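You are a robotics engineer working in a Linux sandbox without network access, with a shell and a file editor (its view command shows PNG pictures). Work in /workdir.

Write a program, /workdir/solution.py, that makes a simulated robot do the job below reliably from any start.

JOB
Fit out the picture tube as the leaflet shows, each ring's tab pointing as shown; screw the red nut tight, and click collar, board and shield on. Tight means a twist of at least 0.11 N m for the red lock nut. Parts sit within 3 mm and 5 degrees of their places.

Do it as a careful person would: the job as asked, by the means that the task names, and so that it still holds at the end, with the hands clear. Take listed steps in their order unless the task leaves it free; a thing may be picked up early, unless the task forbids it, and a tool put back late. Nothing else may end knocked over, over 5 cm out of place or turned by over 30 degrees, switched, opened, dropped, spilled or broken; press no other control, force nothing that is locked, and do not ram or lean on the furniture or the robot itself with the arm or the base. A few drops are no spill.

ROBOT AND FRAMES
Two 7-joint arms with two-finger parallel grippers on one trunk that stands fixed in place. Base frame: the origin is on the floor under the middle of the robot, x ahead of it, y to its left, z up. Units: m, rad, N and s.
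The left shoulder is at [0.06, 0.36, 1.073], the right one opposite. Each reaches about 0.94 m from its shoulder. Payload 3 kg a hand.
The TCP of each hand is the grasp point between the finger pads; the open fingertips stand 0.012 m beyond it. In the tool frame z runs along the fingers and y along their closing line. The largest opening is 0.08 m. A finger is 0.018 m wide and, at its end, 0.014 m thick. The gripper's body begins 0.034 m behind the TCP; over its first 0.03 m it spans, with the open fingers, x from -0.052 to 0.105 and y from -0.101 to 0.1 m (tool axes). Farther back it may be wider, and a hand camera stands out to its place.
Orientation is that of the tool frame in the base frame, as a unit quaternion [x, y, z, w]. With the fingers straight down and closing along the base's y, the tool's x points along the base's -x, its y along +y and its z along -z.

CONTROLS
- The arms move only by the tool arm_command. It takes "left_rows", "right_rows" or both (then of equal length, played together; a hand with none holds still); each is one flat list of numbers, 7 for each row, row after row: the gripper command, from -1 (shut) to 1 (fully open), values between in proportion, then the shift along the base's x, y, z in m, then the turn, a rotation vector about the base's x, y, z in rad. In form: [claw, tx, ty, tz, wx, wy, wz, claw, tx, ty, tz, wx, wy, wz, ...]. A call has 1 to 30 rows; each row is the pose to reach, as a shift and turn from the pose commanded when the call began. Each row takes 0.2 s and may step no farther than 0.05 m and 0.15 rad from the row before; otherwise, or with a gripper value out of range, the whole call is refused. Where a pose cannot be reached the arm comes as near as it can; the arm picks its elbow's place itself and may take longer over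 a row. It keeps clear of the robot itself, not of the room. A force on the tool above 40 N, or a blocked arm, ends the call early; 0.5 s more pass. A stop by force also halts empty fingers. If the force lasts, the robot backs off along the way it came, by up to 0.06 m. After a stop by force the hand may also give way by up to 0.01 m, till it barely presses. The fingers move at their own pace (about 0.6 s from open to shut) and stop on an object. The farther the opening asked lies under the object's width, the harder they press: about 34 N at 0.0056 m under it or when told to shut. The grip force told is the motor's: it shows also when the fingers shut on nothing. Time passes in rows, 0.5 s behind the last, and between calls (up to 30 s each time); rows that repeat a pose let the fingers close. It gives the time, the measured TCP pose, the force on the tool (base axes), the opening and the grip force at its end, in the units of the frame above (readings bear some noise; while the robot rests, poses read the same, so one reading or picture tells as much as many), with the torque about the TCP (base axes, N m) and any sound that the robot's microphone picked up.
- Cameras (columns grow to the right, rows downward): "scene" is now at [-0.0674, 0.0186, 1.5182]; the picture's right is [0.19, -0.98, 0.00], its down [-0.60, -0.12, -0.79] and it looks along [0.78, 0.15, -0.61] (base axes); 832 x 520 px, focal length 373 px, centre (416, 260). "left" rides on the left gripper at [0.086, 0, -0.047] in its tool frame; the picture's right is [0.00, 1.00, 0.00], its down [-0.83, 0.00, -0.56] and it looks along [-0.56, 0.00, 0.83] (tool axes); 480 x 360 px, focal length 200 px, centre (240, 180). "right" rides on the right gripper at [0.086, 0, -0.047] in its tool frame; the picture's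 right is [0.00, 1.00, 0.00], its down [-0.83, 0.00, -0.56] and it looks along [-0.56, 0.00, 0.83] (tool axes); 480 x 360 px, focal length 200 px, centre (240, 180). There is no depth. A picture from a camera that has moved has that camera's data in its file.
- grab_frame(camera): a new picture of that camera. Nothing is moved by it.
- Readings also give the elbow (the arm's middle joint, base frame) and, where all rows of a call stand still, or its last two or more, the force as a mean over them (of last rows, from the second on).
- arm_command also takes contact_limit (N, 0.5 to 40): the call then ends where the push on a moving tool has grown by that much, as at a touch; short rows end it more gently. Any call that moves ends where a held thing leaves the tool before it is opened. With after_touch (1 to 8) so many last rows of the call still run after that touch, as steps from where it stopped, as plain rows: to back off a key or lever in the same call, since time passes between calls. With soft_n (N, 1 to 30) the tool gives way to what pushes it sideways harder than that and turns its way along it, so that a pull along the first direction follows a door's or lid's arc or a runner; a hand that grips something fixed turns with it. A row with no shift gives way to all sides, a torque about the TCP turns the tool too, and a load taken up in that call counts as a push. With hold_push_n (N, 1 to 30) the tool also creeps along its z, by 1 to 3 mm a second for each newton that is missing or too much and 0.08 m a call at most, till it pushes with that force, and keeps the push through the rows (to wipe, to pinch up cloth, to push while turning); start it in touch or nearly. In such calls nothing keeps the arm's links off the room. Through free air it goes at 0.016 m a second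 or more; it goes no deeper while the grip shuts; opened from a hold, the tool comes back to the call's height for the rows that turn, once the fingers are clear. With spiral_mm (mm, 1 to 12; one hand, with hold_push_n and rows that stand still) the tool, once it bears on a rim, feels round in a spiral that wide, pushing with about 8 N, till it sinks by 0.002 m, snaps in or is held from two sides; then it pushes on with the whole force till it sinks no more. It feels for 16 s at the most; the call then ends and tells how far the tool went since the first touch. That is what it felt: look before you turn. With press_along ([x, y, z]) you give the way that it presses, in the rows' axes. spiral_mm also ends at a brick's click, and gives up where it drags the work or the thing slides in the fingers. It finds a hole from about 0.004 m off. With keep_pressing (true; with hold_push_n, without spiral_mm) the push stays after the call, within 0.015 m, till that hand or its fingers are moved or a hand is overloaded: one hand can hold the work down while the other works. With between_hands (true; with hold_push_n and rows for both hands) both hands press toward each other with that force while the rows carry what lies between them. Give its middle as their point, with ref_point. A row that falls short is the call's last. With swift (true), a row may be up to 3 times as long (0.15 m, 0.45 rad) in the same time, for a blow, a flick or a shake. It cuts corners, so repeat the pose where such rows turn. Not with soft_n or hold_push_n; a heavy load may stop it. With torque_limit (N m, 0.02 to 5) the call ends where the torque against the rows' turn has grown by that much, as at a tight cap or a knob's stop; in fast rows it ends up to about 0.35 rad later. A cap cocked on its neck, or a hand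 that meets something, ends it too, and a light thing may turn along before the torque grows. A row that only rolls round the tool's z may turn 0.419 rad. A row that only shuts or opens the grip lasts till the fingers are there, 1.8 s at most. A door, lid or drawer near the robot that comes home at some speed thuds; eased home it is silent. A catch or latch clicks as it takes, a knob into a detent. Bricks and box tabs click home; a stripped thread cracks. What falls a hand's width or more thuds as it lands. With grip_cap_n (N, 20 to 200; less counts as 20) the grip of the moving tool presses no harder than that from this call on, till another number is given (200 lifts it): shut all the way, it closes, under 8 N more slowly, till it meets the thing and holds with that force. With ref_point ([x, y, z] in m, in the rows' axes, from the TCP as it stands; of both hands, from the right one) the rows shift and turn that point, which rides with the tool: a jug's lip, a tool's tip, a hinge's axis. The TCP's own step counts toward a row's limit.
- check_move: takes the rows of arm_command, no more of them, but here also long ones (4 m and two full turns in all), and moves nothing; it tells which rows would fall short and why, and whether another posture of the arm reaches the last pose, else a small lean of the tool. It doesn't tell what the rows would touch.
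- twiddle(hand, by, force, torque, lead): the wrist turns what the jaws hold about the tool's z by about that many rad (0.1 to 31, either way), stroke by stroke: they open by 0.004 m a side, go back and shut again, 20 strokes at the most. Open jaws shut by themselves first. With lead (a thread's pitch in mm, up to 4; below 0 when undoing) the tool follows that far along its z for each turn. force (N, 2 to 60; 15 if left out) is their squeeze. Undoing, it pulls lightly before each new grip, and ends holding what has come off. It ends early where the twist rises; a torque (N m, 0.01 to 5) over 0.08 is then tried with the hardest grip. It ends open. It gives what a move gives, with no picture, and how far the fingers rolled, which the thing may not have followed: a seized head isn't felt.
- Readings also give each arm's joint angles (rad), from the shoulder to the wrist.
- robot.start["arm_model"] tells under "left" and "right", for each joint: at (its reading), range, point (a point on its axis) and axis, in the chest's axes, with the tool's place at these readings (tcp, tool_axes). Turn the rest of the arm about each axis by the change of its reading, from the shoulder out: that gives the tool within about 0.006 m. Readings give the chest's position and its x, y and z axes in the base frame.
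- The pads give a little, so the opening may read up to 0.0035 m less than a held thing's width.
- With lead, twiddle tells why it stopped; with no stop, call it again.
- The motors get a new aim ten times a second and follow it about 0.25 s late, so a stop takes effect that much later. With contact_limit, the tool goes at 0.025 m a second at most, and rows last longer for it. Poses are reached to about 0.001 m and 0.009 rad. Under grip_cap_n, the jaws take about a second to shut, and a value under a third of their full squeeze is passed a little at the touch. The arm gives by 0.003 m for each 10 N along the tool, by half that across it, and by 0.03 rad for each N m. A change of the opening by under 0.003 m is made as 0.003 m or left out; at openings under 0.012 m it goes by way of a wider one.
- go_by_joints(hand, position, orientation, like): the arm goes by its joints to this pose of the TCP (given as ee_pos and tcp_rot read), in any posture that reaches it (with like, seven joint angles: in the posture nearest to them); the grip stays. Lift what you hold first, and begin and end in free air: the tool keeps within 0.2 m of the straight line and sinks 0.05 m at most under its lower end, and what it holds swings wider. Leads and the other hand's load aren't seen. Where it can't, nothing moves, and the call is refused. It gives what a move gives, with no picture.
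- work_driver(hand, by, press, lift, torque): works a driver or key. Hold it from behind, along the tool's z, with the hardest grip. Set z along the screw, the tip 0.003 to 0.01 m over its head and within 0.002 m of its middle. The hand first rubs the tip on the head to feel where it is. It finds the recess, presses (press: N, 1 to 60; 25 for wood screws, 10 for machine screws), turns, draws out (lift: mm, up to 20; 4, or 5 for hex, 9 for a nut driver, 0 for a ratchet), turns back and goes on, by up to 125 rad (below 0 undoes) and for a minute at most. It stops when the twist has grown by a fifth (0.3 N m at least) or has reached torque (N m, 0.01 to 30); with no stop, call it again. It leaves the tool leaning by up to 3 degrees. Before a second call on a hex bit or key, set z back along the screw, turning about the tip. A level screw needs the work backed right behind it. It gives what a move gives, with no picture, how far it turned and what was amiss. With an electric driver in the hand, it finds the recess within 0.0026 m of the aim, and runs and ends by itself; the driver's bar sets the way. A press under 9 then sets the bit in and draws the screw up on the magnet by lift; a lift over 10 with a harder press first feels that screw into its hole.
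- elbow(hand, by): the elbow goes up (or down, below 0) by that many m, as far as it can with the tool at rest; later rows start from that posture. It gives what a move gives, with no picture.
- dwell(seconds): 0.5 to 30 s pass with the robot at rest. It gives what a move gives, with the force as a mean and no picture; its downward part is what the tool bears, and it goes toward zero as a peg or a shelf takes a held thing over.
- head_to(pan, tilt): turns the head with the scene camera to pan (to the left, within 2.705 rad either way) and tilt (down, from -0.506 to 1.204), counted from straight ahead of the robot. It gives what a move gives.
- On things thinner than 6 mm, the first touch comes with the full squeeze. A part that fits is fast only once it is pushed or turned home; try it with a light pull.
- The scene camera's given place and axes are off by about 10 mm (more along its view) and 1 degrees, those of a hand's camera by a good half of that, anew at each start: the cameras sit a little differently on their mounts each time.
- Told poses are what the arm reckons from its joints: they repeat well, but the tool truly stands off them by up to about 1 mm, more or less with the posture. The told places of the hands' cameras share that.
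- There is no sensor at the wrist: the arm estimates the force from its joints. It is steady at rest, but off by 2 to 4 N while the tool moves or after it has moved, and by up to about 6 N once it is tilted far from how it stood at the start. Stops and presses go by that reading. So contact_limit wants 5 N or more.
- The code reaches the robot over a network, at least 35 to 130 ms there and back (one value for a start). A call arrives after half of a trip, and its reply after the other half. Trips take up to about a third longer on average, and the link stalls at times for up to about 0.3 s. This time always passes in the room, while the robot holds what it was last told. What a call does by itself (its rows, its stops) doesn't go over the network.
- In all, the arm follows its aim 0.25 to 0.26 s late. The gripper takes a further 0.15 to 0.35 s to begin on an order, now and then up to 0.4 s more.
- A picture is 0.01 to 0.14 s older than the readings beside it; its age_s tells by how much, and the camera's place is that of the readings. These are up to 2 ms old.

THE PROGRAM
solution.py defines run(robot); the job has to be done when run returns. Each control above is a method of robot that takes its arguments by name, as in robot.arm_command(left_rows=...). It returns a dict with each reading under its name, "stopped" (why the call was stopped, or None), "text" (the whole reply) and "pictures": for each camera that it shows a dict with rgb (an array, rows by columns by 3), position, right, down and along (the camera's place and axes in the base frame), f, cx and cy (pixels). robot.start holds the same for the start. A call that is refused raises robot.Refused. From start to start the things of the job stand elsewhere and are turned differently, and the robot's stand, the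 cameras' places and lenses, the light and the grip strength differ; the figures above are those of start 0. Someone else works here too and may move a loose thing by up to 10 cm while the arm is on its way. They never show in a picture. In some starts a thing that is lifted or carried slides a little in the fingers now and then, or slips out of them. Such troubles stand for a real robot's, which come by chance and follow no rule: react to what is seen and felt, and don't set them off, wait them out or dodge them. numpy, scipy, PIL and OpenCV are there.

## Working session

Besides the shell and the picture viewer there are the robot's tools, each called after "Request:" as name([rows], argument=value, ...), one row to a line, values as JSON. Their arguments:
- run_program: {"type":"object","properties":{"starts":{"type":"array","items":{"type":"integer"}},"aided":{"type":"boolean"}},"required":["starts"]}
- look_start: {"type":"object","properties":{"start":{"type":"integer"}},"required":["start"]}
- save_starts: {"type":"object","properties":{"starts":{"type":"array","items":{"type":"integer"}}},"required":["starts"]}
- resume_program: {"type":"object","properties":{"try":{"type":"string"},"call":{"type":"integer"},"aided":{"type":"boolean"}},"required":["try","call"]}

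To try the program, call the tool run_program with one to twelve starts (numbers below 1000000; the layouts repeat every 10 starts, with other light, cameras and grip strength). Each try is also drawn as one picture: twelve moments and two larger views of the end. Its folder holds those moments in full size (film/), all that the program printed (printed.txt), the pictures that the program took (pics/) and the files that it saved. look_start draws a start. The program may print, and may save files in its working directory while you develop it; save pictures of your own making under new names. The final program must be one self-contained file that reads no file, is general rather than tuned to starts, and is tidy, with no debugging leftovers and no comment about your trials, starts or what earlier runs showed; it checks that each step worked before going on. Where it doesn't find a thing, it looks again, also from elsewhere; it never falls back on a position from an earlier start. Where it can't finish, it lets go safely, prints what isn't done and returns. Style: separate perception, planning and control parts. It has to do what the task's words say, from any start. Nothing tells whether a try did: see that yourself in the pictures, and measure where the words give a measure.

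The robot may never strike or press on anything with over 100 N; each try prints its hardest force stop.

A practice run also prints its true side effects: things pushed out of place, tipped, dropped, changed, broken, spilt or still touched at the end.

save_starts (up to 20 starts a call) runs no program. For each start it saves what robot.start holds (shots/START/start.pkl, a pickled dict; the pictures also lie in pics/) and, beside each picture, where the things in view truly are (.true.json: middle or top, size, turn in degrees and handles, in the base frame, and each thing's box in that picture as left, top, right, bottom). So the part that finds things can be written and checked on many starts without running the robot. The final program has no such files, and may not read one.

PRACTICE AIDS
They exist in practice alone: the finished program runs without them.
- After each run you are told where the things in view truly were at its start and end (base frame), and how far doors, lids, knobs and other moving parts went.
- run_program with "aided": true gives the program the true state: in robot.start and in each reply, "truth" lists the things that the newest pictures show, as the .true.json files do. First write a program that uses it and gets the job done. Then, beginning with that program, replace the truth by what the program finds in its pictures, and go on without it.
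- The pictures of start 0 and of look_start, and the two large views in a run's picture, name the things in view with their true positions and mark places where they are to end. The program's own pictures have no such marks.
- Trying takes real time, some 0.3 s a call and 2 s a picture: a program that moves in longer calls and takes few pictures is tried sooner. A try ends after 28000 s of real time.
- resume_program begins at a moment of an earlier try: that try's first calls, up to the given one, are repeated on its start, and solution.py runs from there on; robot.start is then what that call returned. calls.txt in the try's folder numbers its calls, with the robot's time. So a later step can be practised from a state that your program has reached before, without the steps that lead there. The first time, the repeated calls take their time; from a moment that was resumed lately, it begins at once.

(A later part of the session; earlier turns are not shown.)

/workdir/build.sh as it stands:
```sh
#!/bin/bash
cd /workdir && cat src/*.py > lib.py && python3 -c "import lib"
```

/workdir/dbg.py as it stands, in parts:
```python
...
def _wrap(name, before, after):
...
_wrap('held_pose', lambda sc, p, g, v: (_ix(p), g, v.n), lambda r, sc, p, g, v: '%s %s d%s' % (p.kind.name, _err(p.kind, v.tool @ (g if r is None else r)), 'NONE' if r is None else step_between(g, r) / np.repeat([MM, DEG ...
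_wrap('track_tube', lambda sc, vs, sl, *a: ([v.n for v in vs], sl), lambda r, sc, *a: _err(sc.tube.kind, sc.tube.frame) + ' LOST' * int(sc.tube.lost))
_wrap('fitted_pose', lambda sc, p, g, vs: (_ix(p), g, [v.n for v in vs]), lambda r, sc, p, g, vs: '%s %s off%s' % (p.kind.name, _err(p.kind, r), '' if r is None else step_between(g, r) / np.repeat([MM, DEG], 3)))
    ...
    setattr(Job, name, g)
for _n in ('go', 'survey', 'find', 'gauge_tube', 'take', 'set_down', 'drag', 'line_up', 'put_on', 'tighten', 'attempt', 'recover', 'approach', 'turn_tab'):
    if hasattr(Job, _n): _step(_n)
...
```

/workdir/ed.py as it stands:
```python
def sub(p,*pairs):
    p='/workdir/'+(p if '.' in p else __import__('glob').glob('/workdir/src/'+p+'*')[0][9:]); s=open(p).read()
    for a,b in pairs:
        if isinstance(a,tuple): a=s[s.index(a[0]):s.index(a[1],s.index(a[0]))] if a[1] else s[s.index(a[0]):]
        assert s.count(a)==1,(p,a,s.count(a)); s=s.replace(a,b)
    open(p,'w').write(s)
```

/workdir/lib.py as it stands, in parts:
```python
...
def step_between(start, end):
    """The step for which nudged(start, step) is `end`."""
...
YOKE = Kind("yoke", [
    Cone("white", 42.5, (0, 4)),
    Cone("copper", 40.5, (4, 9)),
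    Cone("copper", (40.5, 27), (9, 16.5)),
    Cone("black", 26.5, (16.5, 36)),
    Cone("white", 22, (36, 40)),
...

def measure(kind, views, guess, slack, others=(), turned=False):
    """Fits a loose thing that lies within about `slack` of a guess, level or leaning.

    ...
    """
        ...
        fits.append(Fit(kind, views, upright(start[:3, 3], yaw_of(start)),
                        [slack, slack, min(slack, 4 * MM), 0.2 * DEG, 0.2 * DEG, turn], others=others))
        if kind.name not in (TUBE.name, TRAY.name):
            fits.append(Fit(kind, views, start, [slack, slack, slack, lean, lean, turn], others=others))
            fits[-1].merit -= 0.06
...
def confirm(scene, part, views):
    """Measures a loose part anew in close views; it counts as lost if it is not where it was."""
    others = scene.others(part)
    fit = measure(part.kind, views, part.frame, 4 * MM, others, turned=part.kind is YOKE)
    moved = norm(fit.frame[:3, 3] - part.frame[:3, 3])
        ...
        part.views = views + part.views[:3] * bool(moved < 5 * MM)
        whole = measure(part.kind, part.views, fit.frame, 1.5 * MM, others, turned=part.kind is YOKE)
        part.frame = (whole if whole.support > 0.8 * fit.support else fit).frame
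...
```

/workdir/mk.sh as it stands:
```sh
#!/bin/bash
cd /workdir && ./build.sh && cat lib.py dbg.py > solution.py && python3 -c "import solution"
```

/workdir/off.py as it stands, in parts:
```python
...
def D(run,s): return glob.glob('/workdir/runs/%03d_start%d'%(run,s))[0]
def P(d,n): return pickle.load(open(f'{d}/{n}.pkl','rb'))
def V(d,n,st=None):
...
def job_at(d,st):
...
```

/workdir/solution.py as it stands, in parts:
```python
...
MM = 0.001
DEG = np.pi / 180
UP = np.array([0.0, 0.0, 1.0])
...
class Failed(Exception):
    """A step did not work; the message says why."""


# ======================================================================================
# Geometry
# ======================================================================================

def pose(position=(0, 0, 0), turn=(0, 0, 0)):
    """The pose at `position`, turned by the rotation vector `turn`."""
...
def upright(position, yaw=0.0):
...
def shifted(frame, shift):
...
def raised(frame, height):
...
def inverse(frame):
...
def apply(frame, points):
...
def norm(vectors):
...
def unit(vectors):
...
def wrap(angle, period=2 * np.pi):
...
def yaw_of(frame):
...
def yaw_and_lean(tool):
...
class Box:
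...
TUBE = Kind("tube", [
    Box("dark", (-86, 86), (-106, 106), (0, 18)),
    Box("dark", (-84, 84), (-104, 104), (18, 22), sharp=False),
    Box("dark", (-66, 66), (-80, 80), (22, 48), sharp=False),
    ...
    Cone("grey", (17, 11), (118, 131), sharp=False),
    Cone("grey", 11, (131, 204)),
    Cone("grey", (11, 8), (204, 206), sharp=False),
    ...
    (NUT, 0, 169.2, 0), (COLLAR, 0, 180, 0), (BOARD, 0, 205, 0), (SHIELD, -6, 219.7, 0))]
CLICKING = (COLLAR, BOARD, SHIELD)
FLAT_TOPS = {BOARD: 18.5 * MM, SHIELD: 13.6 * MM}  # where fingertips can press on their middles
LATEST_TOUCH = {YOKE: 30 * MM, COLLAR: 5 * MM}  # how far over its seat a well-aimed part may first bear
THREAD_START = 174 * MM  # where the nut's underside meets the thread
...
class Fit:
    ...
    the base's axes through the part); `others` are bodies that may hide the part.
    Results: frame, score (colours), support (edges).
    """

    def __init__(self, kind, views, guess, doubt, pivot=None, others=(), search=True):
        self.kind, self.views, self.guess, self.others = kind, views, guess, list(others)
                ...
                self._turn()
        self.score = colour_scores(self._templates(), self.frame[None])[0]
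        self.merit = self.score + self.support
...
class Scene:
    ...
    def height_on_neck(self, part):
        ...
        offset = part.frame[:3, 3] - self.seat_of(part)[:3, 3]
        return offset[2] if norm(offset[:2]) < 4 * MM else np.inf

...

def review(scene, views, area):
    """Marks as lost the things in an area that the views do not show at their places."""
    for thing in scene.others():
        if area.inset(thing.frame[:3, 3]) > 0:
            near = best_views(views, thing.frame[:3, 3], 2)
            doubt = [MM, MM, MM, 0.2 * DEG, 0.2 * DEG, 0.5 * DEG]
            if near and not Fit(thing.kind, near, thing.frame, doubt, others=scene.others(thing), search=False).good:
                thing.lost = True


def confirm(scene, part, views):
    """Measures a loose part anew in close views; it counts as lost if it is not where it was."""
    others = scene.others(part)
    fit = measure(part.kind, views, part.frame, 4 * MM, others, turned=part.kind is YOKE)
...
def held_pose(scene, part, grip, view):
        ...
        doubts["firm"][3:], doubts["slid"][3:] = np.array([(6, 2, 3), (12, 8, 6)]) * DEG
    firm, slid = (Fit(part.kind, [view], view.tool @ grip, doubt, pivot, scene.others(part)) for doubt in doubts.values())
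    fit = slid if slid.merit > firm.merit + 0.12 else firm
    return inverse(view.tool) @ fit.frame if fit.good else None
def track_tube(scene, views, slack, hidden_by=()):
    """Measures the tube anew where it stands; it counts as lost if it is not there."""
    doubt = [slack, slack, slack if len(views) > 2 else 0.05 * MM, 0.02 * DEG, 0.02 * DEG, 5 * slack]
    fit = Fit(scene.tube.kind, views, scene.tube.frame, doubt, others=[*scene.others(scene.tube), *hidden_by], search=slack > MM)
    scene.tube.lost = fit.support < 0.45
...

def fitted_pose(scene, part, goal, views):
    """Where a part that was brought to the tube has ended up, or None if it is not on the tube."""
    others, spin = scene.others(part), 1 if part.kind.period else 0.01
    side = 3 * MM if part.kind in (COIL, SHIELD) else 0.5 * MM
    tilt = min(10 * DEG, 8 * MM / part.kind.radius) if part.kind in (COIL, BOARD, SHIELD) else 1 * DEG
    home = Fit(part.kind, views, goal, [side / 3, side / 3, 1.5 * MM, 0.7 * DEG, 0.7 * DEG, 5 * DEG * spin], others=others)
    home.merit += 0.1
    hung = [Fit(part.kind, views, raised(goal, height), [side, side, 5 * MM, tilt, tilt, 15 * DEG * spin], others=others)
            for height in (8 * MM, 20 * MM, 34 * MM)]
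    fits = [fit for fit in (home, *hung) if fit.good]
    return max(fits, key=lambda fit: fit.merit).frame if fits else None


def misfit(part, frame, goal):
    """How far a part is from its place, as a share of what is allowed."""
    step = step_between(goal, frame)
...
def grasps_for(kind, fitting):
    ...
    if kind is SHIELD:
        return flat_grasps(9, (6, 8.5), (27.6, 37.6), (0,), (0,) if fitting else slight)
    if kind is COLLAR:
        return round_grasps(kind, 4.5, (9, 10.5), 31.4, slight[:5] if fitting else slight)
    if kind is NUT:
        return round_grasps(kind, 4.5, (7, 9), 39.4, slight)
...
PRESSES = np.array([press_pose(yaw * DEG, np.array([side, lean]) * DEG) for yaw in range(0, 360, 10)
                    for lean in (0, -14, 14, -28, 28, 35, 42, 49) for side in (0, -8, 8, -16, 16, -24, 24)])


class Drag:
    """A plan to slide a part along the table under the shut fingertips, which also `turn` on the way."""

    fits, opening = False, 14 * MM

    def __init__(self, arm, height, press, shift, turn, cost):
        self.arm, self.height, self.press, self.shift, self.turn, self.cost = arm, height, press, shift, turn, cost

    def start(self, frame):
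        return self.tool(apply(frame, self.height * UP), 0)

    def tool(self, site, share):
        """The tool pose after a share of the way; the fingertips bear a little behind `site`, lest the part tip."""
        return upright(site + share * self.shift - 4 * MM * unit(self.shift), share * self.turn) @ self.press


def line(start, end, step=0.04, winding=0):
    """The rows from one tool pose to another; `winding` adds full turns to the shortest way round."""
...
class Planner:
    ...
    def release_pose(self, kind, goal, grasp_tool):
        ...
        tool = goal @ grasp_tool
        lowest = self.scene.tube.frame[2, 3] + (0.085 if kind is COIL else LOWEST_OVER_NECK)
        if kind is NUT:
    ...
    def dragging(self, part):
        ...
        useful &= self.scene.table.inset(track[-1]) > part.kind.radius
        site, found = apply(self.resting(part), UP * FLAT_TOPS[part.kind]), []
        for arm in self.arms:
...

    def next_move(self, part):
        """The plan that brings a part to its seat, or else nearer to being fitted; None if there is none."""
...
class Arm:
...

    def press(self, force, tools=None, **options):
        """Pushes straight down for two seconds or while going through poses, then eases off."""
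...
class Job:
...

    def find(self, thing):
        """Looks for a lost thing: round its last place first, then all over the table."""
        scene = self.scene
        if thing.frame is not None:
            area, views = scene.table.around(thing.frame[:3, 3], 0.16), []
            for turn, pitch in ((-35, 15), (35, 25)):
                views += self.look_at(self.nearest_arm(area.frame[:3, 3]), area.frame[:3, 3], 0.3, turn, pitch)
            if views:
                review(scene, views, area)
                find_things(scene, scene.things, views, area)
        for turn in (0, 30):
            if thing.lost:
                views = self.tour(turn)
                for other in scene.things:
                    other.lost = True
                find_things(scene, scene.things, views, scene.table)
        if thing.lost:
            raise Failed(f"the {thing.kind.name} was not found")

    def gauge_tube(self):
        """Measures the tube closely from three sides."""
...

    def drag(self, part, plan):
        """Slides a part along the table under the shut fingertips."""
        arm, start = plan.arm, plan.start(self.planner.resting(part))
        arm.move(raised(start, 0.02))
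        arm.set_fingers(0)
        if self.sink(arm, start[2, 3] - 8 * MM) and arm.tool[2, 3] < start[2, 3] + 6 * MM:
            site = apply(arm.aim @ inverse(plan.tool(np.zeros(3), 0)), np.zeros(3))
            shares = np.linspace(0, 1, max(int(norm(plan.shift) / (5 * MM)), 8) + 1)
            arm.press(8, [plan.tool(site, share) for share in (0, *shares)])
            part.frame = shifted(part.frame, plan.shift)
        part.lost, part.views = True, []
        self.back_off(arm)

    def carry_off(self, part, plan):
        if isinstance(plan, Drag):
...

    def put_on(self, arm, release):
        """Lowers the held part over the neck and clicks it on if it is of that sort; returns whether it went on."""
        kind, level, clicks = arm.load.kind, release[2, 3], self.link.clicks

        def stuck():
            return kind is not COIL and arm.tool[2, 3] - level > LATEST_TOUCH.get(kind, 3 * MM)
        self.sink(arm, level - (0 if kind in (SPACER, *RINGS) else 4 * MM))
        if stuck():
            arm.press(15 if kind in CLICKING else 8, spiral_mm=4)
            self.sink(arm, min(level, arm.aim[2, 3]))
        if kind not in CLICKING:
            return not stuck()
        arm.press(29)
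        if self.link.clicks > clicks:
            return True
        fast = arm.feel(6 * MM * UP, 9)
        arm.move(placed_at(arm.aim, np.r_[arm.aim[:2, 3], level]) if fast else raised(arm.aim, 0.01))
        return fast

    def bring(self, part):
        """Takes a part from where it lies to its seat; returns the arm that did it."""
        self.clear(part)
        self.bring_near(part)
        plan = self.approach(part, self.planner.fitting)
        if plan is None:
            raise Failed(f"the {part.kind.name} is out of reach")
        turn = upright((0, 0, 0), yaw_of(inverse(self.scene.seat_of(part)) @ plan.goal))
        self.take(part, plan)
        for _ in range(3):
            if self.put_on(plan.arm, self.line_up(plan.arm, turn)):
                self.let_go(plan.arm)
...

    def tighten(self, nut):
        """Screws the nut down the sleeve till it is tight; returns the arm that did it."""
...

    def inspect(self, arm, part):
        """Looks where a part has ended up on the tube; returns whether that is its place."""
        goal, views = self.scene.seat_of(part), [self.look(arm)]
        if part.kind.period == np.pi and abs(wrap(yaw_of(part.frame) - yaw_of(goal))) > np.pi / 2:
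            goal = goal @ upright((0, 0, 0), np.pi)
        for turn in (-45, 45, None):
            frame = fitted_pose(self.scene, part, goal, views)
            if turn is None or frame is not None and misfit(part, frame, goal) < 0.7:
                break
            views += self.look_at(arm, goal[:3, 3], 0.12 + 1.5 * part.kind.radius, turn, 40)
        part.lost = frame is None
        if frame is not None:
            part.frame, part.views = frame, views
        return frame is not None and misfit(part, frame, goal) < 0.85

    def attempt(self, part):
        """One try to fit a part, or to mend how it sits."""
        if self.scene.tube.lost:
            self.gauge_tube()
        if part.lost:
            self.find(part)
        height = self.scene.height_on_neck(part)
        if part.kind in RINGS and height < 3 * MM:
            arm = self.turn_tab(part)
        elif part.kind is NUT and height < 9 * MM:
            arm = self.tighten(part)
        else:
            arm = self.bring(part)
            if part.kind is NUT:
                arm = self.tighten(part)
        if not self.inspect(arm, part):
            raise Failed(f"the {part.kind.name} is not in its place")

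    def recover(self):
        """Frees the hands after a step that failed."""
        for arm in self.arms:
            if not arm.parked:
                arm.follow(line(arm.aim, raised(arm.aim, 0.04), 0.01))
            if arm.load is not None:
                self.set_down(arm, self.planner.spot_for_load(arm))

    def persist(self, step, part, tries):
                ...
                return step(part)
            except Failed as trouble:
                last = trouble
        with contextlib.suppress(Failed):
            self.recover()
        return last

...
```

```bash
cd /workdir
cat > t.py <<'E'
from ed import sub
sub('20',('Box("dark", (-86, 86), (-106, 106), (0, 18)),\n    Box("dark", (-84, 84), (-104, 104), (18, 22), sharp=False),','Box("dark", (-85.9, 85.9), (-106, 106), (0, 18.6)),\n    Box("dark", (-83, 83), (-103, 103), (18.6, 22), sharp=False),'),
(('    Cone("grey", 11, (131, 204)),','COIL = '),'''    Cone("grey", 11.1, (131, 202.5)),
    Cone("grey", (11.1, 8), (202.5, 204.5), sharp=False),
    Cone("black", 4.7, (204.5, 214.2)),
    Box("red", (-57, -46), (-9, 9), (70, 84), sharp=False),
    *(Box(colour, (31, 44.7), (-5.75, 5.75), (92, 102.8), yaw=bearing * DEG)
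      for colour, bearing in (("red", 0), ("black", 120), ("black", -120)))], mistakes=[np.pi])
'''),
('CLICKING = (COLLAR, BOARD, SHIELD)\n','CLICKING = (COLLAR, BOARD, SHIELD)\nSHINY = (COLLAR, SHIELD)\n'))
sub('32',('''    Results: frame, score (colours), support (edges).
    """

    def __init__(self, kind, views, guess, doubt, pivot=None, others=(), search=True):''','''    Results: frame, score (colours), support (edges).  A part that `mirrors` its surroundings
    is judged by its edges alone.
    """

    def __init__(self, kind, views, guess, doubt, pivot=None, others=(), search=True, mirrors=False):'''),
('self.score = colour_scores(self._templates(), self.frame[None])[0]','self.score = 0.5 if mirrors else colour_scores(self._templates(), self.frame[None])[0]'))
sub('42',(('    firm, slid = (Fit(','    fit = slid if'),'''    firm, slid = (Fit(part.kind, [view], view.tool @ grip, doubt, pivot, scene.others(part), mirrors=part.kind in SHINY)
                  for doubt in doubts.values())
'''),
(('def fitted_pose','def misfit'),'''def fitted_pose(scene, part, goal, views):
    """Where a part that was brought to the tube has ended up, or None if it is not on the tube."""
    def fit(height, side, rise, tilt, turn):
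        doubt = [side, side, rise, tilt, tilt, turn if part.kind.period else 0.1 * DEG]
        return Fit(part.kind, views, raised(goal, height), doubt, others=scene.others(part), mirrors=part.kind in SHINY)
    play = 3 * MM if part.kind in (COIL, SHIELD) else 0.8 * MM
    lean = min(10 * DEG, 8 * MM / part.kind.radius) if part.kind in (COIL, BOARD, SHIELD) else 1 * DEG
    fits = [fit(0.0, play / 2, 1.5 * MM, 0.7 * DEG, 5 * DEG)]
    fits[0].merit += 0.1
    fits += [fit(height, play, 5 * MM, lean, 15 * DEG) for height in (8 * MM, 20 * MM, 34 * MM)]
    best = max(fits, key=lambda fit: fit.merit + fit.good)
    return best.frame if best.good else None


'''))
sub('40',('norm(offset[:2]) < 4 * MM else np.inf','norm(offset[:2]) < 8 * MM else np.inf'))
sub('52',('''    if kind is COLLAR:
        return round_grasps(kind, 4.5, (9, 10.5), 31.4, slight[:5] if fitting else slight)
''','''    if kind is COLLAR and fitting:  # the fingertips have to stay clear of the nut
        return [grasp for lean in slight[:5] for grasp in round_grasps(kind, 4.5, (10.3 + abs(lean) / 14,), 31.4, (lean,))]
    if kind is COLLAR:
        return round_grasps(kind, 4.5, (9, 10.5), 31.4, slight)
'''),
('flat_grasps(9, (6, 8.5), (27.6, 37.6)','flat_grasps(9, (7, 9), (27.6, 37.6)'),
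('''                    for lean in (0, -14, 14, -28, 28, 35, 42, 49) for side in (0, -8, 8, -16, 16, -24, 24)])''',
 '''                    for lean in (-56, -42, -28, -14, 0, 14, 28, 35, 42, 49, 56, 63) for side in range(-40, 41, 8)])'''),
(('class Drag:',None),'''class Drag:
    """A plan to slide a part under the shut fingertips, which press on `site` (in its frame) and `turn` on the way."""

    fits, opening = False, 14 * MM

    def __init__(self, arm, site, press, shift, turn, cost):
        self.arm, self.site, self.press, self.shift, self.turn, self.cost = arm, site, press, shift, turn, cost

    def start(self, frame):
        return self.tool(apply(frame, self.site), 0)

    def tool(self, point, share):
        """The tool pose after a share of the way from `point`."""
        return upright(point + share * self.shift, share * self.turn) @ self.press


'''))
sub('54',(('        site, found = apply(self.resting(part)','    def next_move'),'''        frame, found = self.resting(part), []
        top = apply(frame, UP * FLAT_TOPS[part.kind])
        sites = apply(inverse(frame), top - 4 * MM * unit(shifts))  # behind the middle, lest the part tip
        slant = 2 * (1 + PRESSES[:, 2, 2])
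        for arm in self.arms:
            starts = self.rate(arm, shifted(PRESSES, top), 0.0, part, (0.0, 0.04), slant, most=1500)
            drags = [Drag(arm, sites[j], PRESSES[i], shifts[j], turn * DEG, starts[i] - 2 * gain[j] + abs(turn) / 60)
                     for i in np.argsort(starts)[:8] if np.isfinite(starts[i])
                     for j in np.flatnonzero(useful) for turn in (0, -20, 20, -40, 40)]
            for share in (1.0, 0.5, 0.25, 0.75, 0.0):
                if drags:
                    tools = [drag.tool(apply(frame, drag.site), share) for drag in drags]
                    for drag, cost in zip(drags, self.rate(arm, tools, 0.0, part, (0.0,), most=3000)):
                        drag.cost += cost / 2
                    drags = [drag for drag in drags if np.isfinite(drag.cost)]
            found += drags
        return min(found, key=lambda drag: drag.cost, default=None)

    def centring(self, coil):
        """A Drag that slides the coil to the middle of the tube's base, pressing where it sticks out."""
        shift = (self.scene.seat_of(coil) - coil.frame)[:3, 3] * [1, 1, 0]
        drags = []
        for site, along in zip(*COIL.shape[0].line(np.arange(0, 360, 10) * DEG)):
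            outward = coil.frame[:3, :3] @ np.cross(along, UP)
            askew = 1 + unit(coil.frame[:3, :3] @ (site * [1, 1, 0])) @ unit(shift)
            for lean, side in itertools.product((10, 20, 30), (1, -1)):
                press = tool_pose((0, 0, 0), np.arctan2(*(side * outward[1::-1])), (0, side * lean * DEG))
                press = press @ pose((-side * 4 * MM, 0, -FINGERTIP - COIL.shape[0].radius))
                drags += [Drag(arm, site, press, shift, 0.0, 6 * askew + lean / 30) for arm in self.arms]
        for arm in self.arms:
            mine = [drag for drag in drags if drag.arm is arm]
            for drag, cost in zip(mine, self.rate(arm, [drag.start(coil.frame) for drag in mine], Drag.opening, coil)):
                drag.cost += cost
        best = min(drags, key=lambda drag: drag.cost)
        if np.isinf(best.cost):
            raise Failed("no hand gets at the coil")
        return best

'''),
('(0.085 if kind is COIL','(0.087 if kind is COIL'))
sub('00',('''    """A step did not work; the message says why."""
''','''    """A step did not work; the message says why."""


class Missing(Failed):
    """A thing does not show anywhere."""
'''))
sub('70',(('    def find(self, thing):','    def gauge_tube'),'''    def find(self, thing):
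        """Looks for a lost thing: on the tube and round its last place first, then all over the table."""
        scene = self.scene
        if thing.frame is not None:
            place = thing.frame[:3, 3]
            if thing.seat is not None and norm((place - scene.tube.frame[:3, 3])[:2]) < 0.05:
                self.inspect(self.nearest_arm(place), thing)
            if thing.lost:
                area = scene.table.around(place, 0.16)
                views = [view for turn, pitch in ((-35, 15), (35, 25))
                         for view in self.look_at(self.nearest_arm(place), area.frame[:3, 3], 0.3, turn, pitch)]
                review(scene, views, area)
        for turn in (0, 30, -30):
            if thing.lost:
                review(scene, self.tour(turn), scene.table)
        if thing.lost:
            raise Missing(f"the {thing.kind.name} was not found")

'''),
(('    def drag(self','    def carry_off'),'''    def drag(self, part, plan):
        """Slides a part under the shut fingertips, from the hover over it."""
        arm, start = plan.arm, plan.start(self.planner.resting(part))
        arm.move(raised(start, 0.02))
        arm.set_fingers(0)
        if self.sink(arm, start[2, 3] - 8 * MM) and arm.tool[2, 3] < start[2, 3] + 6 * MM:
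            site = apply(arm.aim @ inverse(plan.press), np.zeros(3))
            shares = np.linspace(0, 1, max(int(norm(plan.shift) / (5 * MM)), 8) + 1)
            arm.press(8, [plan.tool(site, share) for share in (0, 0, *shares, 1, 1)])
            part.frame = shifted(part.frame, plan.shift)
        part.lost, part.views = True, []
        self.back_off(arm)

'''),
(('    def put_on(self','    def bring(self'),'''    def put_on(self, arm, release):
        """Lowers the held part over the neck and clicks it on if it is of that sort; returns whether it went on."""
        kind, level, clicks = arm.load.kind, release[2, 3], self.link.clicks

        def over():
            return arm.tool[2, 3] - level

        def lower():
            """Sinks on after a touch for as long as the part goes deeper; returns whether it is stuck too high."""
            for _ in range(4):
                before = over()
                depth = 0 if kind in (SPACER, *RINGS) else 4 * MM
                if before < -depth or not self.sink(arm, level - depth) or over() < 3 * MM or over() > before - 2 * MM:
                    break
            return kind is not COIL and over() > LATEST_TOUCH.get(kind, 5 * MM)
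        if lower():
            arm.press(15 if kind in CLICKING else 8, spiral_mm=4)
            if kind not in CLICKING:
                return not lower()
        if kind not in CLICKING:
            return True
        for _ in range(3):
            if self.link.clicks == clicks:
                arm.press(29)
            if self.link.clicks > clicks or over() > 5 * MM:
                break
            arm.regrip(1.5 * MM)
        return self.link.clicks > clicks

'''),
('''    def tighten(self, nut):''','''    def centre(self, coil):
        """Slides the coil to the middle of the tube's base; returns the arm that did it."""
        plan = self.planner.centring(coil)
        plan.arm.opening = plan.opening
        self.go(plan.arm, raised(plan.start(coil.frame), 0.045))
        self.drag(coil, plan)
        return plan.arm

    def tighten(self, nut):'''),
(('    def inspect(self','    def recover'),'''    def inspect(self, arm, part):
        """Looks where a part has ended up on the tube; returns whether that is its place."""
        scene, seat, views = self.scene, part.seat, [self.look(arm)]
        if part.kind.period == np.pi and abs(wrap(yaw_of(part.frame) - yaw_of(scene.seat_of(part)))) > np.pi / 2:
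            seat = seat @ upright((0, 0, 0), np.pi)
        for turn in (-45, 45, None):
            before = scene.tube.frame
            track_tube(scene, views, 1.5 * MM, [Body(part.kind, before @ seat)])
            scene.tube.lost &= turn is None
            goal = scene.tube.frame @ seat
            frame = fitted_pose(scene, part, goal, views)
            if turn is None or frame is not None and misfit(part, frame, goal) < 0.55:
                break
            views += self.look_at(arm, goal[:3, 3], 0.12 + 1.5 * part.kind.radius, turn, 40)
        part.lost = frame is None
        if frame is not None:
            part.frame, part.views = frame, views
        return frame is not None and misfit(part, frame, goal) < 0.7

    def attempt(self, part):
        """One try to fit a part, or to mend how it sits."""
        if self.scene.tube.lost:
            self.gauge_tube()
        if part.lost:
            self.find(part)
        height = self.scene.height_on_neck(part)
        if part.kind is COIL and height < 5 * MM:
            arm = self.centre(part)
        elif part.kind in RINGS and height < 3 * MM:
            arm = self.turn_tab(part)
        elif part.kind is NUT and height < 9 * MM:
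            arm = self.tighten(part)
        else:
            arm = self.bring(part)
            if part.kind is NUT:
                arm = self.tighten(part)
        if part.kind not in CLICKING and not self.inspect(arm, part):
            raise Failed(f"the {part.kind.name} is not in its place")

'''),
('''            except Failed as trouble:
                last = trouble
''','''            except Failed as trouble:
                last = trouble
                if isinstance(trouble, Missing):
                    break
'''))
sub('42',(('def review(','def confirm'),'''def review(scene, views, area):
    """Checks that the things in an area show at their places, and searches it for those that do not."""
    for thing in scene.others():
        if area.inset(thing.frame[:3, 3]) > 0:
            near = best_views(views, thing.frame[:3, 3], 2)
            doubt = [MM, MM, MM, 0.2 * DEG, 0.2 * DEG, 0.5 * DEG]
            if near and not Fit(thing.kind, near, thing.frame, doubt, others=scene.others(thing), search=False).good:
                thing.lost = True
    if views:
        find_things(scene, scene.things, views, area)


'''),
('slack if len(views) > 2 else 0.05 * MM','slack if slack > 2 * MM else 0.05 * MM'),('search=slack > MM','search=slack > 2 * MM'))
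sub('60',('''    def press(self''','''    def regrip(self, height):
        """Takes a new hold a little higher on the part between the fingers, which must bear on something."""
        part, frame = self.load, self.tool @ self.grip
        self.set_fingers(self.gap + 6 * MM)
        self.move(raised(self.aim, height))
        self.set_fingers(0)
        self.load, self.grip = part, inverse(self.tool) @ frame

    def press(self'''))
sub('dbg.py',("'turn_tab'):","'turn_tab', 'centre'):"))
E
python3 t.py; ./mk.sh; cat > mkres.py <<'E'
"mkres.py run start state_pickle 'code' -> solution.py that resumes with that state"
import sys,base64,zlib,pickle,subprocess,textwrap
subprocess.run('./mk.sh',shell=True)
from off import *
d=D(int(sys.argv[1]),int(sys.argv[2])); st=P(d,sys.argv[3])[0]; start=P(d,'start')
for p in start['pictures'].values(): p['rgb']=None
start.pop('truth',None)
blob=base64.b64encode(zlib.compress(pickle.dumps((st,start,P(d,'room'))))).decode()
open('solution.py','a').write('''
import base64, zlib
_BLOB = %r
class _Proxy:
    def __init__(s, r, start): s.__dict__.update(r=r, start=start)
    def __getattr__(s, k): return getattr(s.r, k)
def run(robot):
    st, start, (tb, (corner, g), fx) = pickle.loads(zlib.decompress(base64.b64decode(_BLOB)))
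    job = Job(_Proxy(robot, start)); job.link.readings = robot.start
    job.calibration.mount, job.calibration.tint = st['mount'], st['tint']
    sc = job.scene = Scene(Area(*st['table'])); job.planner = Planner(sc, job.arms); parts = sc.parts
    for t, f, l in zip([sc.tube, sc.tray, *sc.parts], st['frames'], st['lost']): t.frame, t.lost = f, l
    for p, l in zip(sc.parts, st['loose']):
        if not l: sc.mount(p)
    c = Clutter.__new__(Clutter); c.corner, c.grid = corner, np.float64(g); sc.clutter = c
    sc.fixtures = [Body(Kind('leaflet', [Box(None, *np.c_[lo, hi] / MM)]), f) for f, lo, hi in fx]
    for a in job.arms: a.aim, a.opening = a.tool, a.gap
    def do(*ix):
        for i in ix:
            t = job.persist(job.attempt, parts[i], 4)
            if t: raise t
            sc.mount(parts[i])
    try:
%s
    except Exception: print(_tb.format_exc()[-900:])
    job.withdraw()
''' % (blob,textwrap.indent(sys.argv[4],' '*8)))
E
cat > t.py <<'E'
from off import *
import time
d=D(19,0); st,(ix,ns,old)=P(d,'confirm028'); j=job_at(d,st); p=j.scene.parts[ix]; pl=j.planner
confirm(j.scene,p,[V(d,n,st) for n in ns])
for k in range(4):
    t=time.process_time(); dr=pl.next_move(p)
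    if not isinstance(dr,Drag): print(dr and (dr.fits,dr.cost,dr.goal[:3,3])); break
    y,l=yaw_and_lean(dr.press); print(p.frame[:3,3],dr.shift,dr.turn,dr.cost,y/DEG,l/DEG,time.process_time()-t); p.frame=shifted(p.frame,dr.shift)
d=D(19,3); st,(ix,g,ns)=P(d,'fitted_pose024'); j=job_at(d,st); p=j.scene.parts[ix]; p.frame=fitted_pose(j.scene,p,g,[V(d,n,st) for n in ns])
for sh in((3.5,0),(-3.5,0),(0,3),(0,-3),(2,2),(-2,2)):
    p.frame=shifted(g,np.r_[sh,0]*MM); dr=j.planner.centring(p); y,l=yaw_and_lean(dr.press); print(sh,dr.arm.hand,dr.shift*1000,dr.site*1000,dr.cost,y/DEG,l/DEG,(dr.start(p.frame)-g)[:3,3]*1000)
E
OMP_NUM_THREADS=1 python3 t.py; sed -n 54,58p runs/019_start3/calls.txt | cut -c1-100;  sed -n 462,470p runs/019_start8/calls.txt | cut -c1-100
```

```text
[0.96 0.21 0.86] [-0.    0.02  0.  ] 0.0 8.57693084057122 140.0 [-0. 56.] 0.7227270189999999
[0.96 0.23 0.86] [-0.07  0.    0.  ] 0.0 2.9676151659621537 119.99999999999999 [-24.  49.] 0.5614608500000002
(False, np.float64(3.3406695879527963), array([0.62, 0.34, 0.86]))
(3.5, 0) right [-3.5  0.   0. ] [ 53.56 -92.77   5.  ] 3.103519166445882 114.22583416133683 [ -0. -10.] [ 67.25 -94.48  21.33]
(-3.5, 0) right [3.5 0.  0. ] [-76.27  27.76   5.  ] 0.8871079786887375 4.323843693516801 [  0. -10.] [-88.7   20.98  21.57]
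(0, 3) left [ 0. -3.  0.] [ 0.  96.3  5. ] 0.35297879729174847 -85.36221300845466 [  0. -10.] [ -8.34 105.92  21.46]
(0, -3) right [0. 3. 0.] [ -0.  -96.3   5. ] 0.3529787972917478 94.63778699154535 [  0. -10.] [   8.36 -105.92   21.42]
(2, 2) left [-2. -2.  0.] [53.56 92.77  5.  ] 0.7143908807828582 -104.95025638432827 [  0. -10.] [ 49.69 105.52  21.37]
(-2, 2) left [ 2. -2.  0.] [-53.56  92.77   5.  ] 0.5070433898660952 -65.77416619519866 [  0. -10.] [-65.73  96.48  21.55]
54 98.1 s arm_command
55 99.7 s arm_command
56 99.7 s grab_frame
57 101.6 s arm_command
58 101.7 s grab_frame
462 858.2 s arm_command
463 860.7 s arm_command
464 861.8 s arm_command
465 863.2 s arm_command
466 864.5 s arm_command
467 864.6 s grab_frame
468 868.6 s arm_command
469 868.6 s grab_frame
470 872.8 s arm_command
```

```bash
cd /workdir; cat > t.py <<'E'
from ed import sub
sub('34',('def measure(kind, views, guess, slack, others=(), turned=False):','def measure(kind, views, guess, slack, others=(), turned=False, mirrors=False):'),
('[slack, slack, min(slack, 4 * MM), 0.2 * DEG, 0.2 * DEG, turn], others=others))','[slack, slack, min(slack, 4 * MM), 0.2 * DEG, 0.2 * DEG, turn], others=others, mirrors=mirrors))'),
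('[slack, slack, slack, lean, lean, turn], others=others))','[slack, slack, slack, lean, lean, turn], others=others, mirrors=mirrors))'))
sub('42',(('    others = scene.others(part)\n    fit = measure','    moved ='),'''    mirrors = part.kind in SHINY and np.isfinite(scene.height_on_neck(part))
    options = dict(others=scene.others(part), turned=part.kind is YOKE, mirrors=mirrors)
    fit = measure(part.kind, views, part.frame, 4 * MM, **options)
'''),('fit.frame, 1.5 * MM, others, turned=part.kind is YOKE)','fit.frame, 1.5 * MM, **options)'))
sub('dbg.py',("_wrap('track_tube', lambda sc, vs, sl, *a:","_wrap('track_tube', lambda sc, vs, sl, *a:"))
E
python3 t.py; python3 mkres.py 19 3 fitted_pose022 'sc.tube.frame[2,3] += 0.0014
print(job.inspect(job.arms[0], parts[0]))
do(0)'
```

```text
(no output)
```

Request:
resume_program(try="019_start3", call=55, aided=true)

```text
start 3: the program ran to its end; ended at 131 s after 16 calls; force stops 0; side effects: none; picture: runs/020_start3/film.png
truly, at the start (base frame, m): picture tube middle [0.705, 0.044, 0.968], turned -85.0 degrees; blue degaussing coil middle [0.786, 0.298, 0.865], turned 91.0 degrees; deflection yoke middle [0.94, 0.112, 0.902], turned 136.0 degrees; purple magnet ring middle [0.725, -0.12, 0.878], turned -90.0 degrees; white spacer middle [0.8, -0.12, 0.878], turned -90.0 degrees; green magnet ring middle [0.725, -0.187, 0.878], turned -90.0 degrees; white spacer middle [0.8, -0.187, 0.878], turned -90.0 degrees; yellow magnet ring middle [0.725, -0.253, 0.878], turned -90.0 degrees; white spacer middle [0.8, -0.253, 0.878], turned -90.0 degrees; red lock nut middle [0.8, -0.32, 0.88], turned 0.0 degrees; steel neck collar middle [0.732, -0.32, 0.88], turned 0.0 degrees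; brown neck board middle [0.946, 0.4, 0.875], turned 87.0 degrees; tin shield middle [0.739, -0.389, 0.867], turned 86.0 degrees; ring board middle [0.745, -0.22, 0.869], turned -90.0 degrees
truly, at the end (base frame, m): picture tube middle [0.706, 0.044, 0.968], turned -86.0 degrees; blue degaussing coil middle [0.708, 0.043, 0.887], turned 94.0 degrees; deflection yoke middle [0.94, 0.112, 0.902], turned 136.0 degrees; purple magnet ring middle [0.725, -0.12, 0.878], turned -90.0 degrees; white spacer middle [0.8, -0.12, 0.878], turned -90.0 degrees; green magnet ring middle [0.725, -0.187, 0.878], turned -90.0 degrees; white spacer middle [0.8, -0.187, 0.878], turned -90.0 degrees; yellow magnet ring middle [0.725, -0.253, 0.878], turned -90.0 degrees; white spacer middle [0.8, -0.253, 0.878], turned -90.0 degrees; red lock nut middle [0.8, -0.32, 0.88], turned 0.0 degrees; steel neck collar middle [0.732, -0.32, 0.88], turned 0.0 degrees; brown neck board middle [0.946, 0.4, 0.875], turned 87.0 degrees; tin shield middle [0.739, -0.389, 0.867], turned 86.0 degrees
truly, parts that move: small spray bottle trigger turns from 0 (shut) to 20 (open) degrees: -0 at the start, -0 to -0 on the way, -0 at the end
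True
```

```bash
cd /workdir; cat runs/020_start3/log.txt | sed 's/  */ /g; s/arm_com //; s/.contact_limit.: 6/cl/' | cut -c1-220; python3 mkres.py 19 8 fitted_pose106 'sc.mount(parts[9]); job.gauge_tube()
do(10, 11)'
```

```text
 0 c1 track_tube v1 [706.8, 42.9, 859.4] y-176 t0 ERR [ 0.9 -1.1 -0.6] yaw 0 tilt 0 | 0.44/0.68
 0 c1 fitted_pose v1 coil [708.4, 43.8, 880.7] y4 t0 ERR [-0.6 -0.1 -1.3] yaw 0 tilt 0 off[ 1.6 0.9 -0.6 -0.1 0.3 -0.2] | 0.83/0.78 0.84/0.79 0.81/0.83 0.77/0.76
 103 c4 track_tube v2 [706.8, 42.8, 859.4] y-176 t0 ERR [ 0.9 -1.2 -0.6] yaw 0 tilt 0 | 0.44/0.76
 103 c4 fitted_pose v2 coil [708.4, 43.9, 881.0] y4 t0 ERR [-0.6 -0.1 -1. ] yaw 0 tilt 0 off[ 1.6 1.1 -0.4 -0.1 0.2 -0.2] | 0.78/0.73 0.76/0.74 0.76/0.72 0.64/0.60
 107 c6 track_tube v3 [706.8, 42.8, 859.4] y-176 t0 ERR [ 1. -1.2 -0.6] yaw 0 tilt 0 | 0.42/0.62
 107 c6 fitted_pose v3 coil [708.4, 43.8, 881.2] y4 t0 ERR [-0.6 -0.1 -0.8] yaw 0 tilt 0 off[ 1.6 1. -0.1 -0.3 0.2 -0.2] | 0.71/0.62 0.73/0.62 0.61/0.59 0.60/0.51
 107 c6 ATTEMPT coil
 107 c6 CENTRE coil
 115 c8 DRAG coil left shift [-1.6 -1. 0. ] turn 0
 120 c11 l {cl} [776.0, 133.8, 902.0] F [-1.1, 0.4, 1.9] gap 0.0 J3 0.365 ['stopped in row 6 (left hand): TOUCH']
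 123 c12 l {'hold_push_n': 8} [775.9, 133.7, 902.0] F [2.1, 1.9, 7.7] gap 0.0 J3 0.367 []
 126 c15 track_tube v4 [706.8, 42.8, 859.4] y-176 t0 ERR [ 1. -1.2 -0.6] yaw 0 tilt 0 LOST | 0.52/0.29
 126 c15 fitted_pose v4 coil [707.7, 43.6, 880.8] y4 t0 ERR [-0.2 0.5 -1.2] yaw 0 tilt 0 off[ 0.9 0.7 -0.6 0.4 -0. -0.3] | 0.75/0.91 0.44/0.57 0.44/0.60 0.46/0.52
```

Request:
resume_program(try="019_start8", call=466, aided=true)

```text
start 8: the program ran to its end; ended at 960 s after 56 calls; force stops 0; side effects: none; picture: runs/021_start8/film.png
truly, at the start (base frame, m): picture tube middle [0.672, 0.147, 0.968], turned 84.0 degrees; blue degaussing coil middle [0.731, 0.473, 0.865], turned 175.0 degrees; deflection yoke middle [0.786, 0.357, 0.901], turned -90.0 degrees; purple magnet ring middle [0.68, -0.033, 0.878], turned -91.0 degrees; white spacer middle [0.755, -0.034, 0.878], turned -91.0 degrees; green magnet ring middle [0.679, -0.099, 0.878], turned -91.0 degrees; white spacer middle [0.754, -0.1, 0.878], turned -91.0 degrees; yellow magnet ring middle [0.678, -0.166, 0.878], turned -91.0 degrees; white spacer middle [0.753, -0.167, 0.878], turned -91.0 degrees; red lock nut middle [0.752, -0.234, 0.88], turned -1.0 degrees; steel neck collar middle [0.684, -0.233, 0.88], turned -1.0 degrees; brown neck board middle [0.952, 0.505, 0.871], turned -172.0 degrees; tin shield middle [0.583, -0.018, 0.867], turned 59.0 degrees; ring board middle [0.699, -0.133, 0.869], turned -91.0 degrees
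truly, at the end (base frame, m): picture tube middle [0.673, 0.147, 0.968], turned 84.0 degrees; blue degaussing coil middle [0.671, 0.147, 0.887], turned 84.0 degrees; deflection yoke middle [0.674, 0.146, 0.999], turned 84.0 degrees; purple magnet ring middle [0.673, 0.14, 1.006], turned -6.0 degrees; white spacer middle [0.674, 0.146, 1.027], turned -97.0 degrees; green magnet ring middle [0.681, 0.146, 1.015], turned 84.0 degrees; yellow magnet ring middle [0.675, 0.154, 1.023], turned 173.0 degrees; red lock nut middle [0.674, 0.147, 1.034], turned -24.0 degrees; steel neck collar middle [0.673, 0.147, 1.045], turned 106.0 degrees; brown neck board middle [0.673, 0.147, 1.076], turned 84.0 degrees; tin shield middle [0.667, 0.147, 1.087], turned 82.0 degrees
truly, parts that move: small spray bottle trigger turns from 0 (shut) to 20 (open) degrees: -0 at the start, -0 to -0 on the way, -0 at the end; right door of the cupboard turns from 0 (shut) to 110 (open) degrees: 0 at the start, 0 to 0 on the way, 0 at the end
```

```bash
cd /workdir; cat runs/021_start8/log.txt | sed 's/  */ /g; s/arm_com //; s/.contact_limit.: 6/cl/' | cut -c1-250; ls runs/021_start8/film
```

```text
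 0 c0 GAUGE_TUBE
 877 c8 track_tube v3 [672.6, 145.5, 861.2] y-6 t0 ERR [-0.3 -1.4 1.2] yaw -0 tilt 0 | 0.61/0.69
 877 c8 ATTEMPT board
 877 c8 APPROACH board
 883 c12 confirm v5 board [792.1, 336.5, 859.7] y139 t0 ERR [ 1.1 -2.5 -0. ] yaw 1 tilt 0 | 0.68/0.65 0.70/0.69 0.68/0.65 0.68/0.67
 883 c12 TAKE board left yaw 180 lean 0 cost 0.4 goal [0.673, 0.146, 1.066]
 887 c15 l {cl} [792.3, 336.5, 877.3] F [-1.5, -2.6, 0.9] gap 0.0702 J3 0.03 []
 891 c19 held_pose v6 board [792.7, 336.3, 907.1] y138 t0 ERR [ 1.7 -2.8 -0.7] yaw -1 tilt 1 d[-0.1 0.4 0.4 0. 0.2 0.3] | 0.68/0.71 0.68/0.74
 891 c19 LINE_UP
 898 c21 held_pose v7 board [672.2, 144.7, 1087.1] y-5 t0 ERR [-2.8 -2.2 -0.6] yaw -0 tilt 1 d[ 0.2 0.4 -0. -0.2 -0. -0.5] | 0.44/0.81 0.48/0.58
 898 c21 track_tube v7 [672.3, 144.5, 861.2] y-6 t0 ERR [-0.6 -2.4 1.2] yaw -0 tilt 0 | 0.52/0.58
 901 c24 PUT_ON
 903 c25 l {cl} [671.4, 145.8, 1090.6] F [-0.1, -1.4, -0.5] gap 0.0549 J3 0.463 ['stopped in row 4 (left hand): TOUCH']
 904 c26 l {cl} [671.4, 145.9, 1090.2] F [1.0, -1.5, -0.1] gap 0.0549 J3 0.463 ['stopped in row 2 (left hand): TOUCH']
 914 c27 l {'hold_push_n': 15, 'spiral_mm': 4} [670.7, 145.8, 1083.6] F [-0.1, -1.8, 1.8] gap 0.0549 J3 0.461 ['the left tool went since the first touch: [-0.0003, 0.0003, 0.0]', 'stopped in row 10 (left hand): it sank and bears again, or is held fro
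 917 c28 l {'hold_push_n': 29} [670.7, 145.6, 1082.5] F [-6.4, 0.4, 28.8] gap 0.0549 J3 0.461 ['heard: snap']
 920 c31 ATTEMPT shield
 920 c31 APPROACH shield
 928 c35 confirm v9 shield [582.3, -18.4, 860.9] y149 t0 ERR [-0.7 -0.4 0.7] yaw -0 tilt 0 | 0.84/0.82 0.83/0.82 0.82/0.81 0.81/0.84
 928 c35 TAKE shield left yaw 180 lean 0 cost 1.7 goal [0.667, 0.145, 1.081]
 934 c40 l {cl} [582.1, -18.0, 879.9] F [1.9, -2.0, 3.2] gap 0.0519 J3 0.204 []
 938 c44 held_pose v10 shield [582.5, -18.3, 907.4] y150 t0 ERR [-1.5 -1.2 0.2] yaw 1 tilt 1 d[-0.5 -0. -0.1 0.3 0. -1.2] | 0.50/0.89 0.50/0.89
 938 c44 LINE_UP
 945 c46 held_pose v11 shield [667.1, 146.1, 1100.6] y174 t1 ERR [ 0.1 -0.9 0.4] yaw 1 tilt 1 d[-0.2 0. 0.1 0. -0.3 -0.2] | 0.50/0.84 0.50/0.34
 945 c46 track_tube v11 [673.2, 145.5, 861.2] y-6 t0 ERR [ 0.3 -1.4 1.2] yaw -0 tilt 0 | 0.65/0.71
 948 c49 PUT_ON
 950 c50 l {cl} [666.8, 146.2, 1102.8] F [1.6, -2.0, 1.0] gap 0.0372 J3 0.103 ['stopped in row 4 (left hand): TOUCH']
 951 c51 l {cl} [666.7, 146.3, 1102.8] F [1.2, -2.2, 0.6] gap 0.0372 J3 0.103 ['stopped in row 2 (left hand): TOUCH']
 953 c52 l {'hold_push_n': 29} [666.3, 146.4, 1097.6] F [-3.2, 0.6, 28.9] gap 0.0372 J3 0.103 ['heard: snap']
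00_0s.png
01_35s.png
02_72s.png
03_111s.png
04_165s.png
05_205s.png
06_290s.png
07_365s.png
08_510s.png
09_761s.png
10_845s.png
11_960s.png
```

View /workdir/runs/021_start8/film.png

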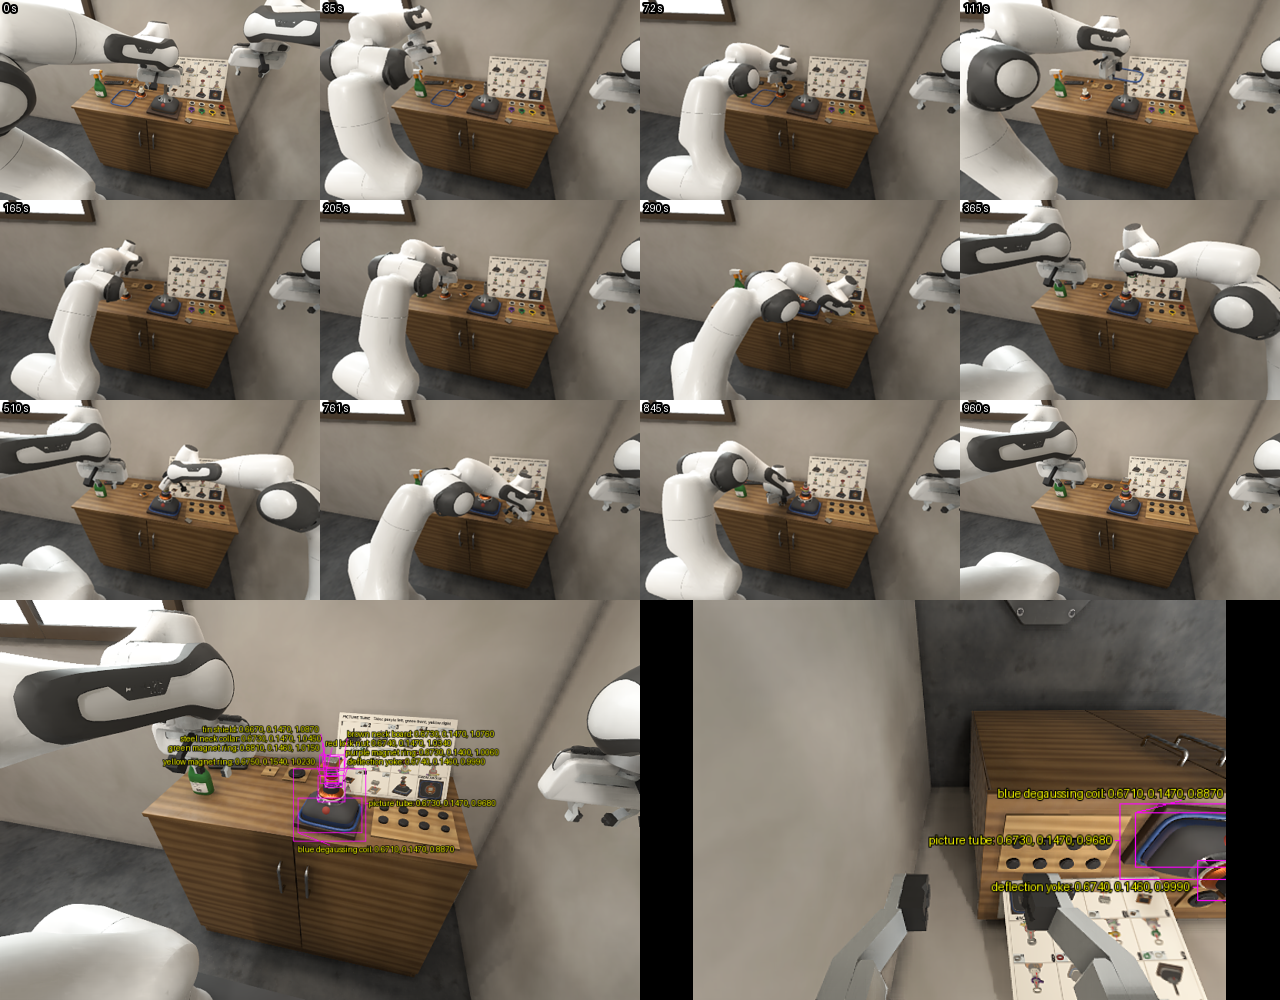

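```bash
cd /workdir; cat > t.py <<'E'
from ed import sub
sub('42',(('def misfit',None),'''def misfit(part, frame, goal):
    """How far a part is from its place; 1 is about as much as is allowed."""
    step = step_between(goal, frame)
    aside = norm(step[:2]) if part.kind is COIL else 0  # the neck centres all the others
    turn = abs(wrap(step[5], part.kind.period)) if part.kind.period else 0
    return max(aside / (2.7 * MM), abs(step[2]) / (4.5 * MM), norm(step[3:5]) / (6 * DEG), turn / (4.7 * DEG))


'''))
sub('40',('self.seat, self.lost, self.views, self.misses = seat, True, [], []','self.seat, self.lost, self.views, self.misses, self.inspections = seat, True, [], [], 0'))
sub('70',(('    def inspect(self','    def attempt'),'''    def inspect(self, arm, part):
        """Looks where a part has ended up on the tube; returns whether that is its place.

        At first it has to be well within what is allowed; after some mending, just within will do.
        """
        scene, seat, views = self.scene, part.seat, [self.look(arm)]
        if part.kind.period == np.pi and abs(wrap(yaw_of(part.frame) - yaw_of(scene.seat_of(part)))) > np.pi / 2:
            seat = seat @ upright((0, 0, 0), np.pi)
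        limit = min(0.6 + 0.1 * part.inspections, 1.0)
        part.inspections += 1
        for turn in (-45, 45, None):
            goal = scene.tube.frame @ seat
            frame = fitted_pose(scene, part, goal, views)
            track_tube(scene, views, 1.5 * MM, [Body(part.kind, goal if frame is None else frame)])
            off = np.inf if frame is None or scene.tube.lost else misfit(part, frame, scene.tube.frame @ seat)
            if turn is None or off < 0.8 * limit:
                break
            views += self.look_at(arm, goal[:3, 3], 0.12 + 1.5 * part.kind.radius, turn, 40)
        part.lost = frame is None
        if frame is not None:
            part.frame, part.views = frame, views
        return off < limit

'''))
E
python3 t.py; ./mk.sh; python3 -c "import solution"
```

```text
(no output)
```

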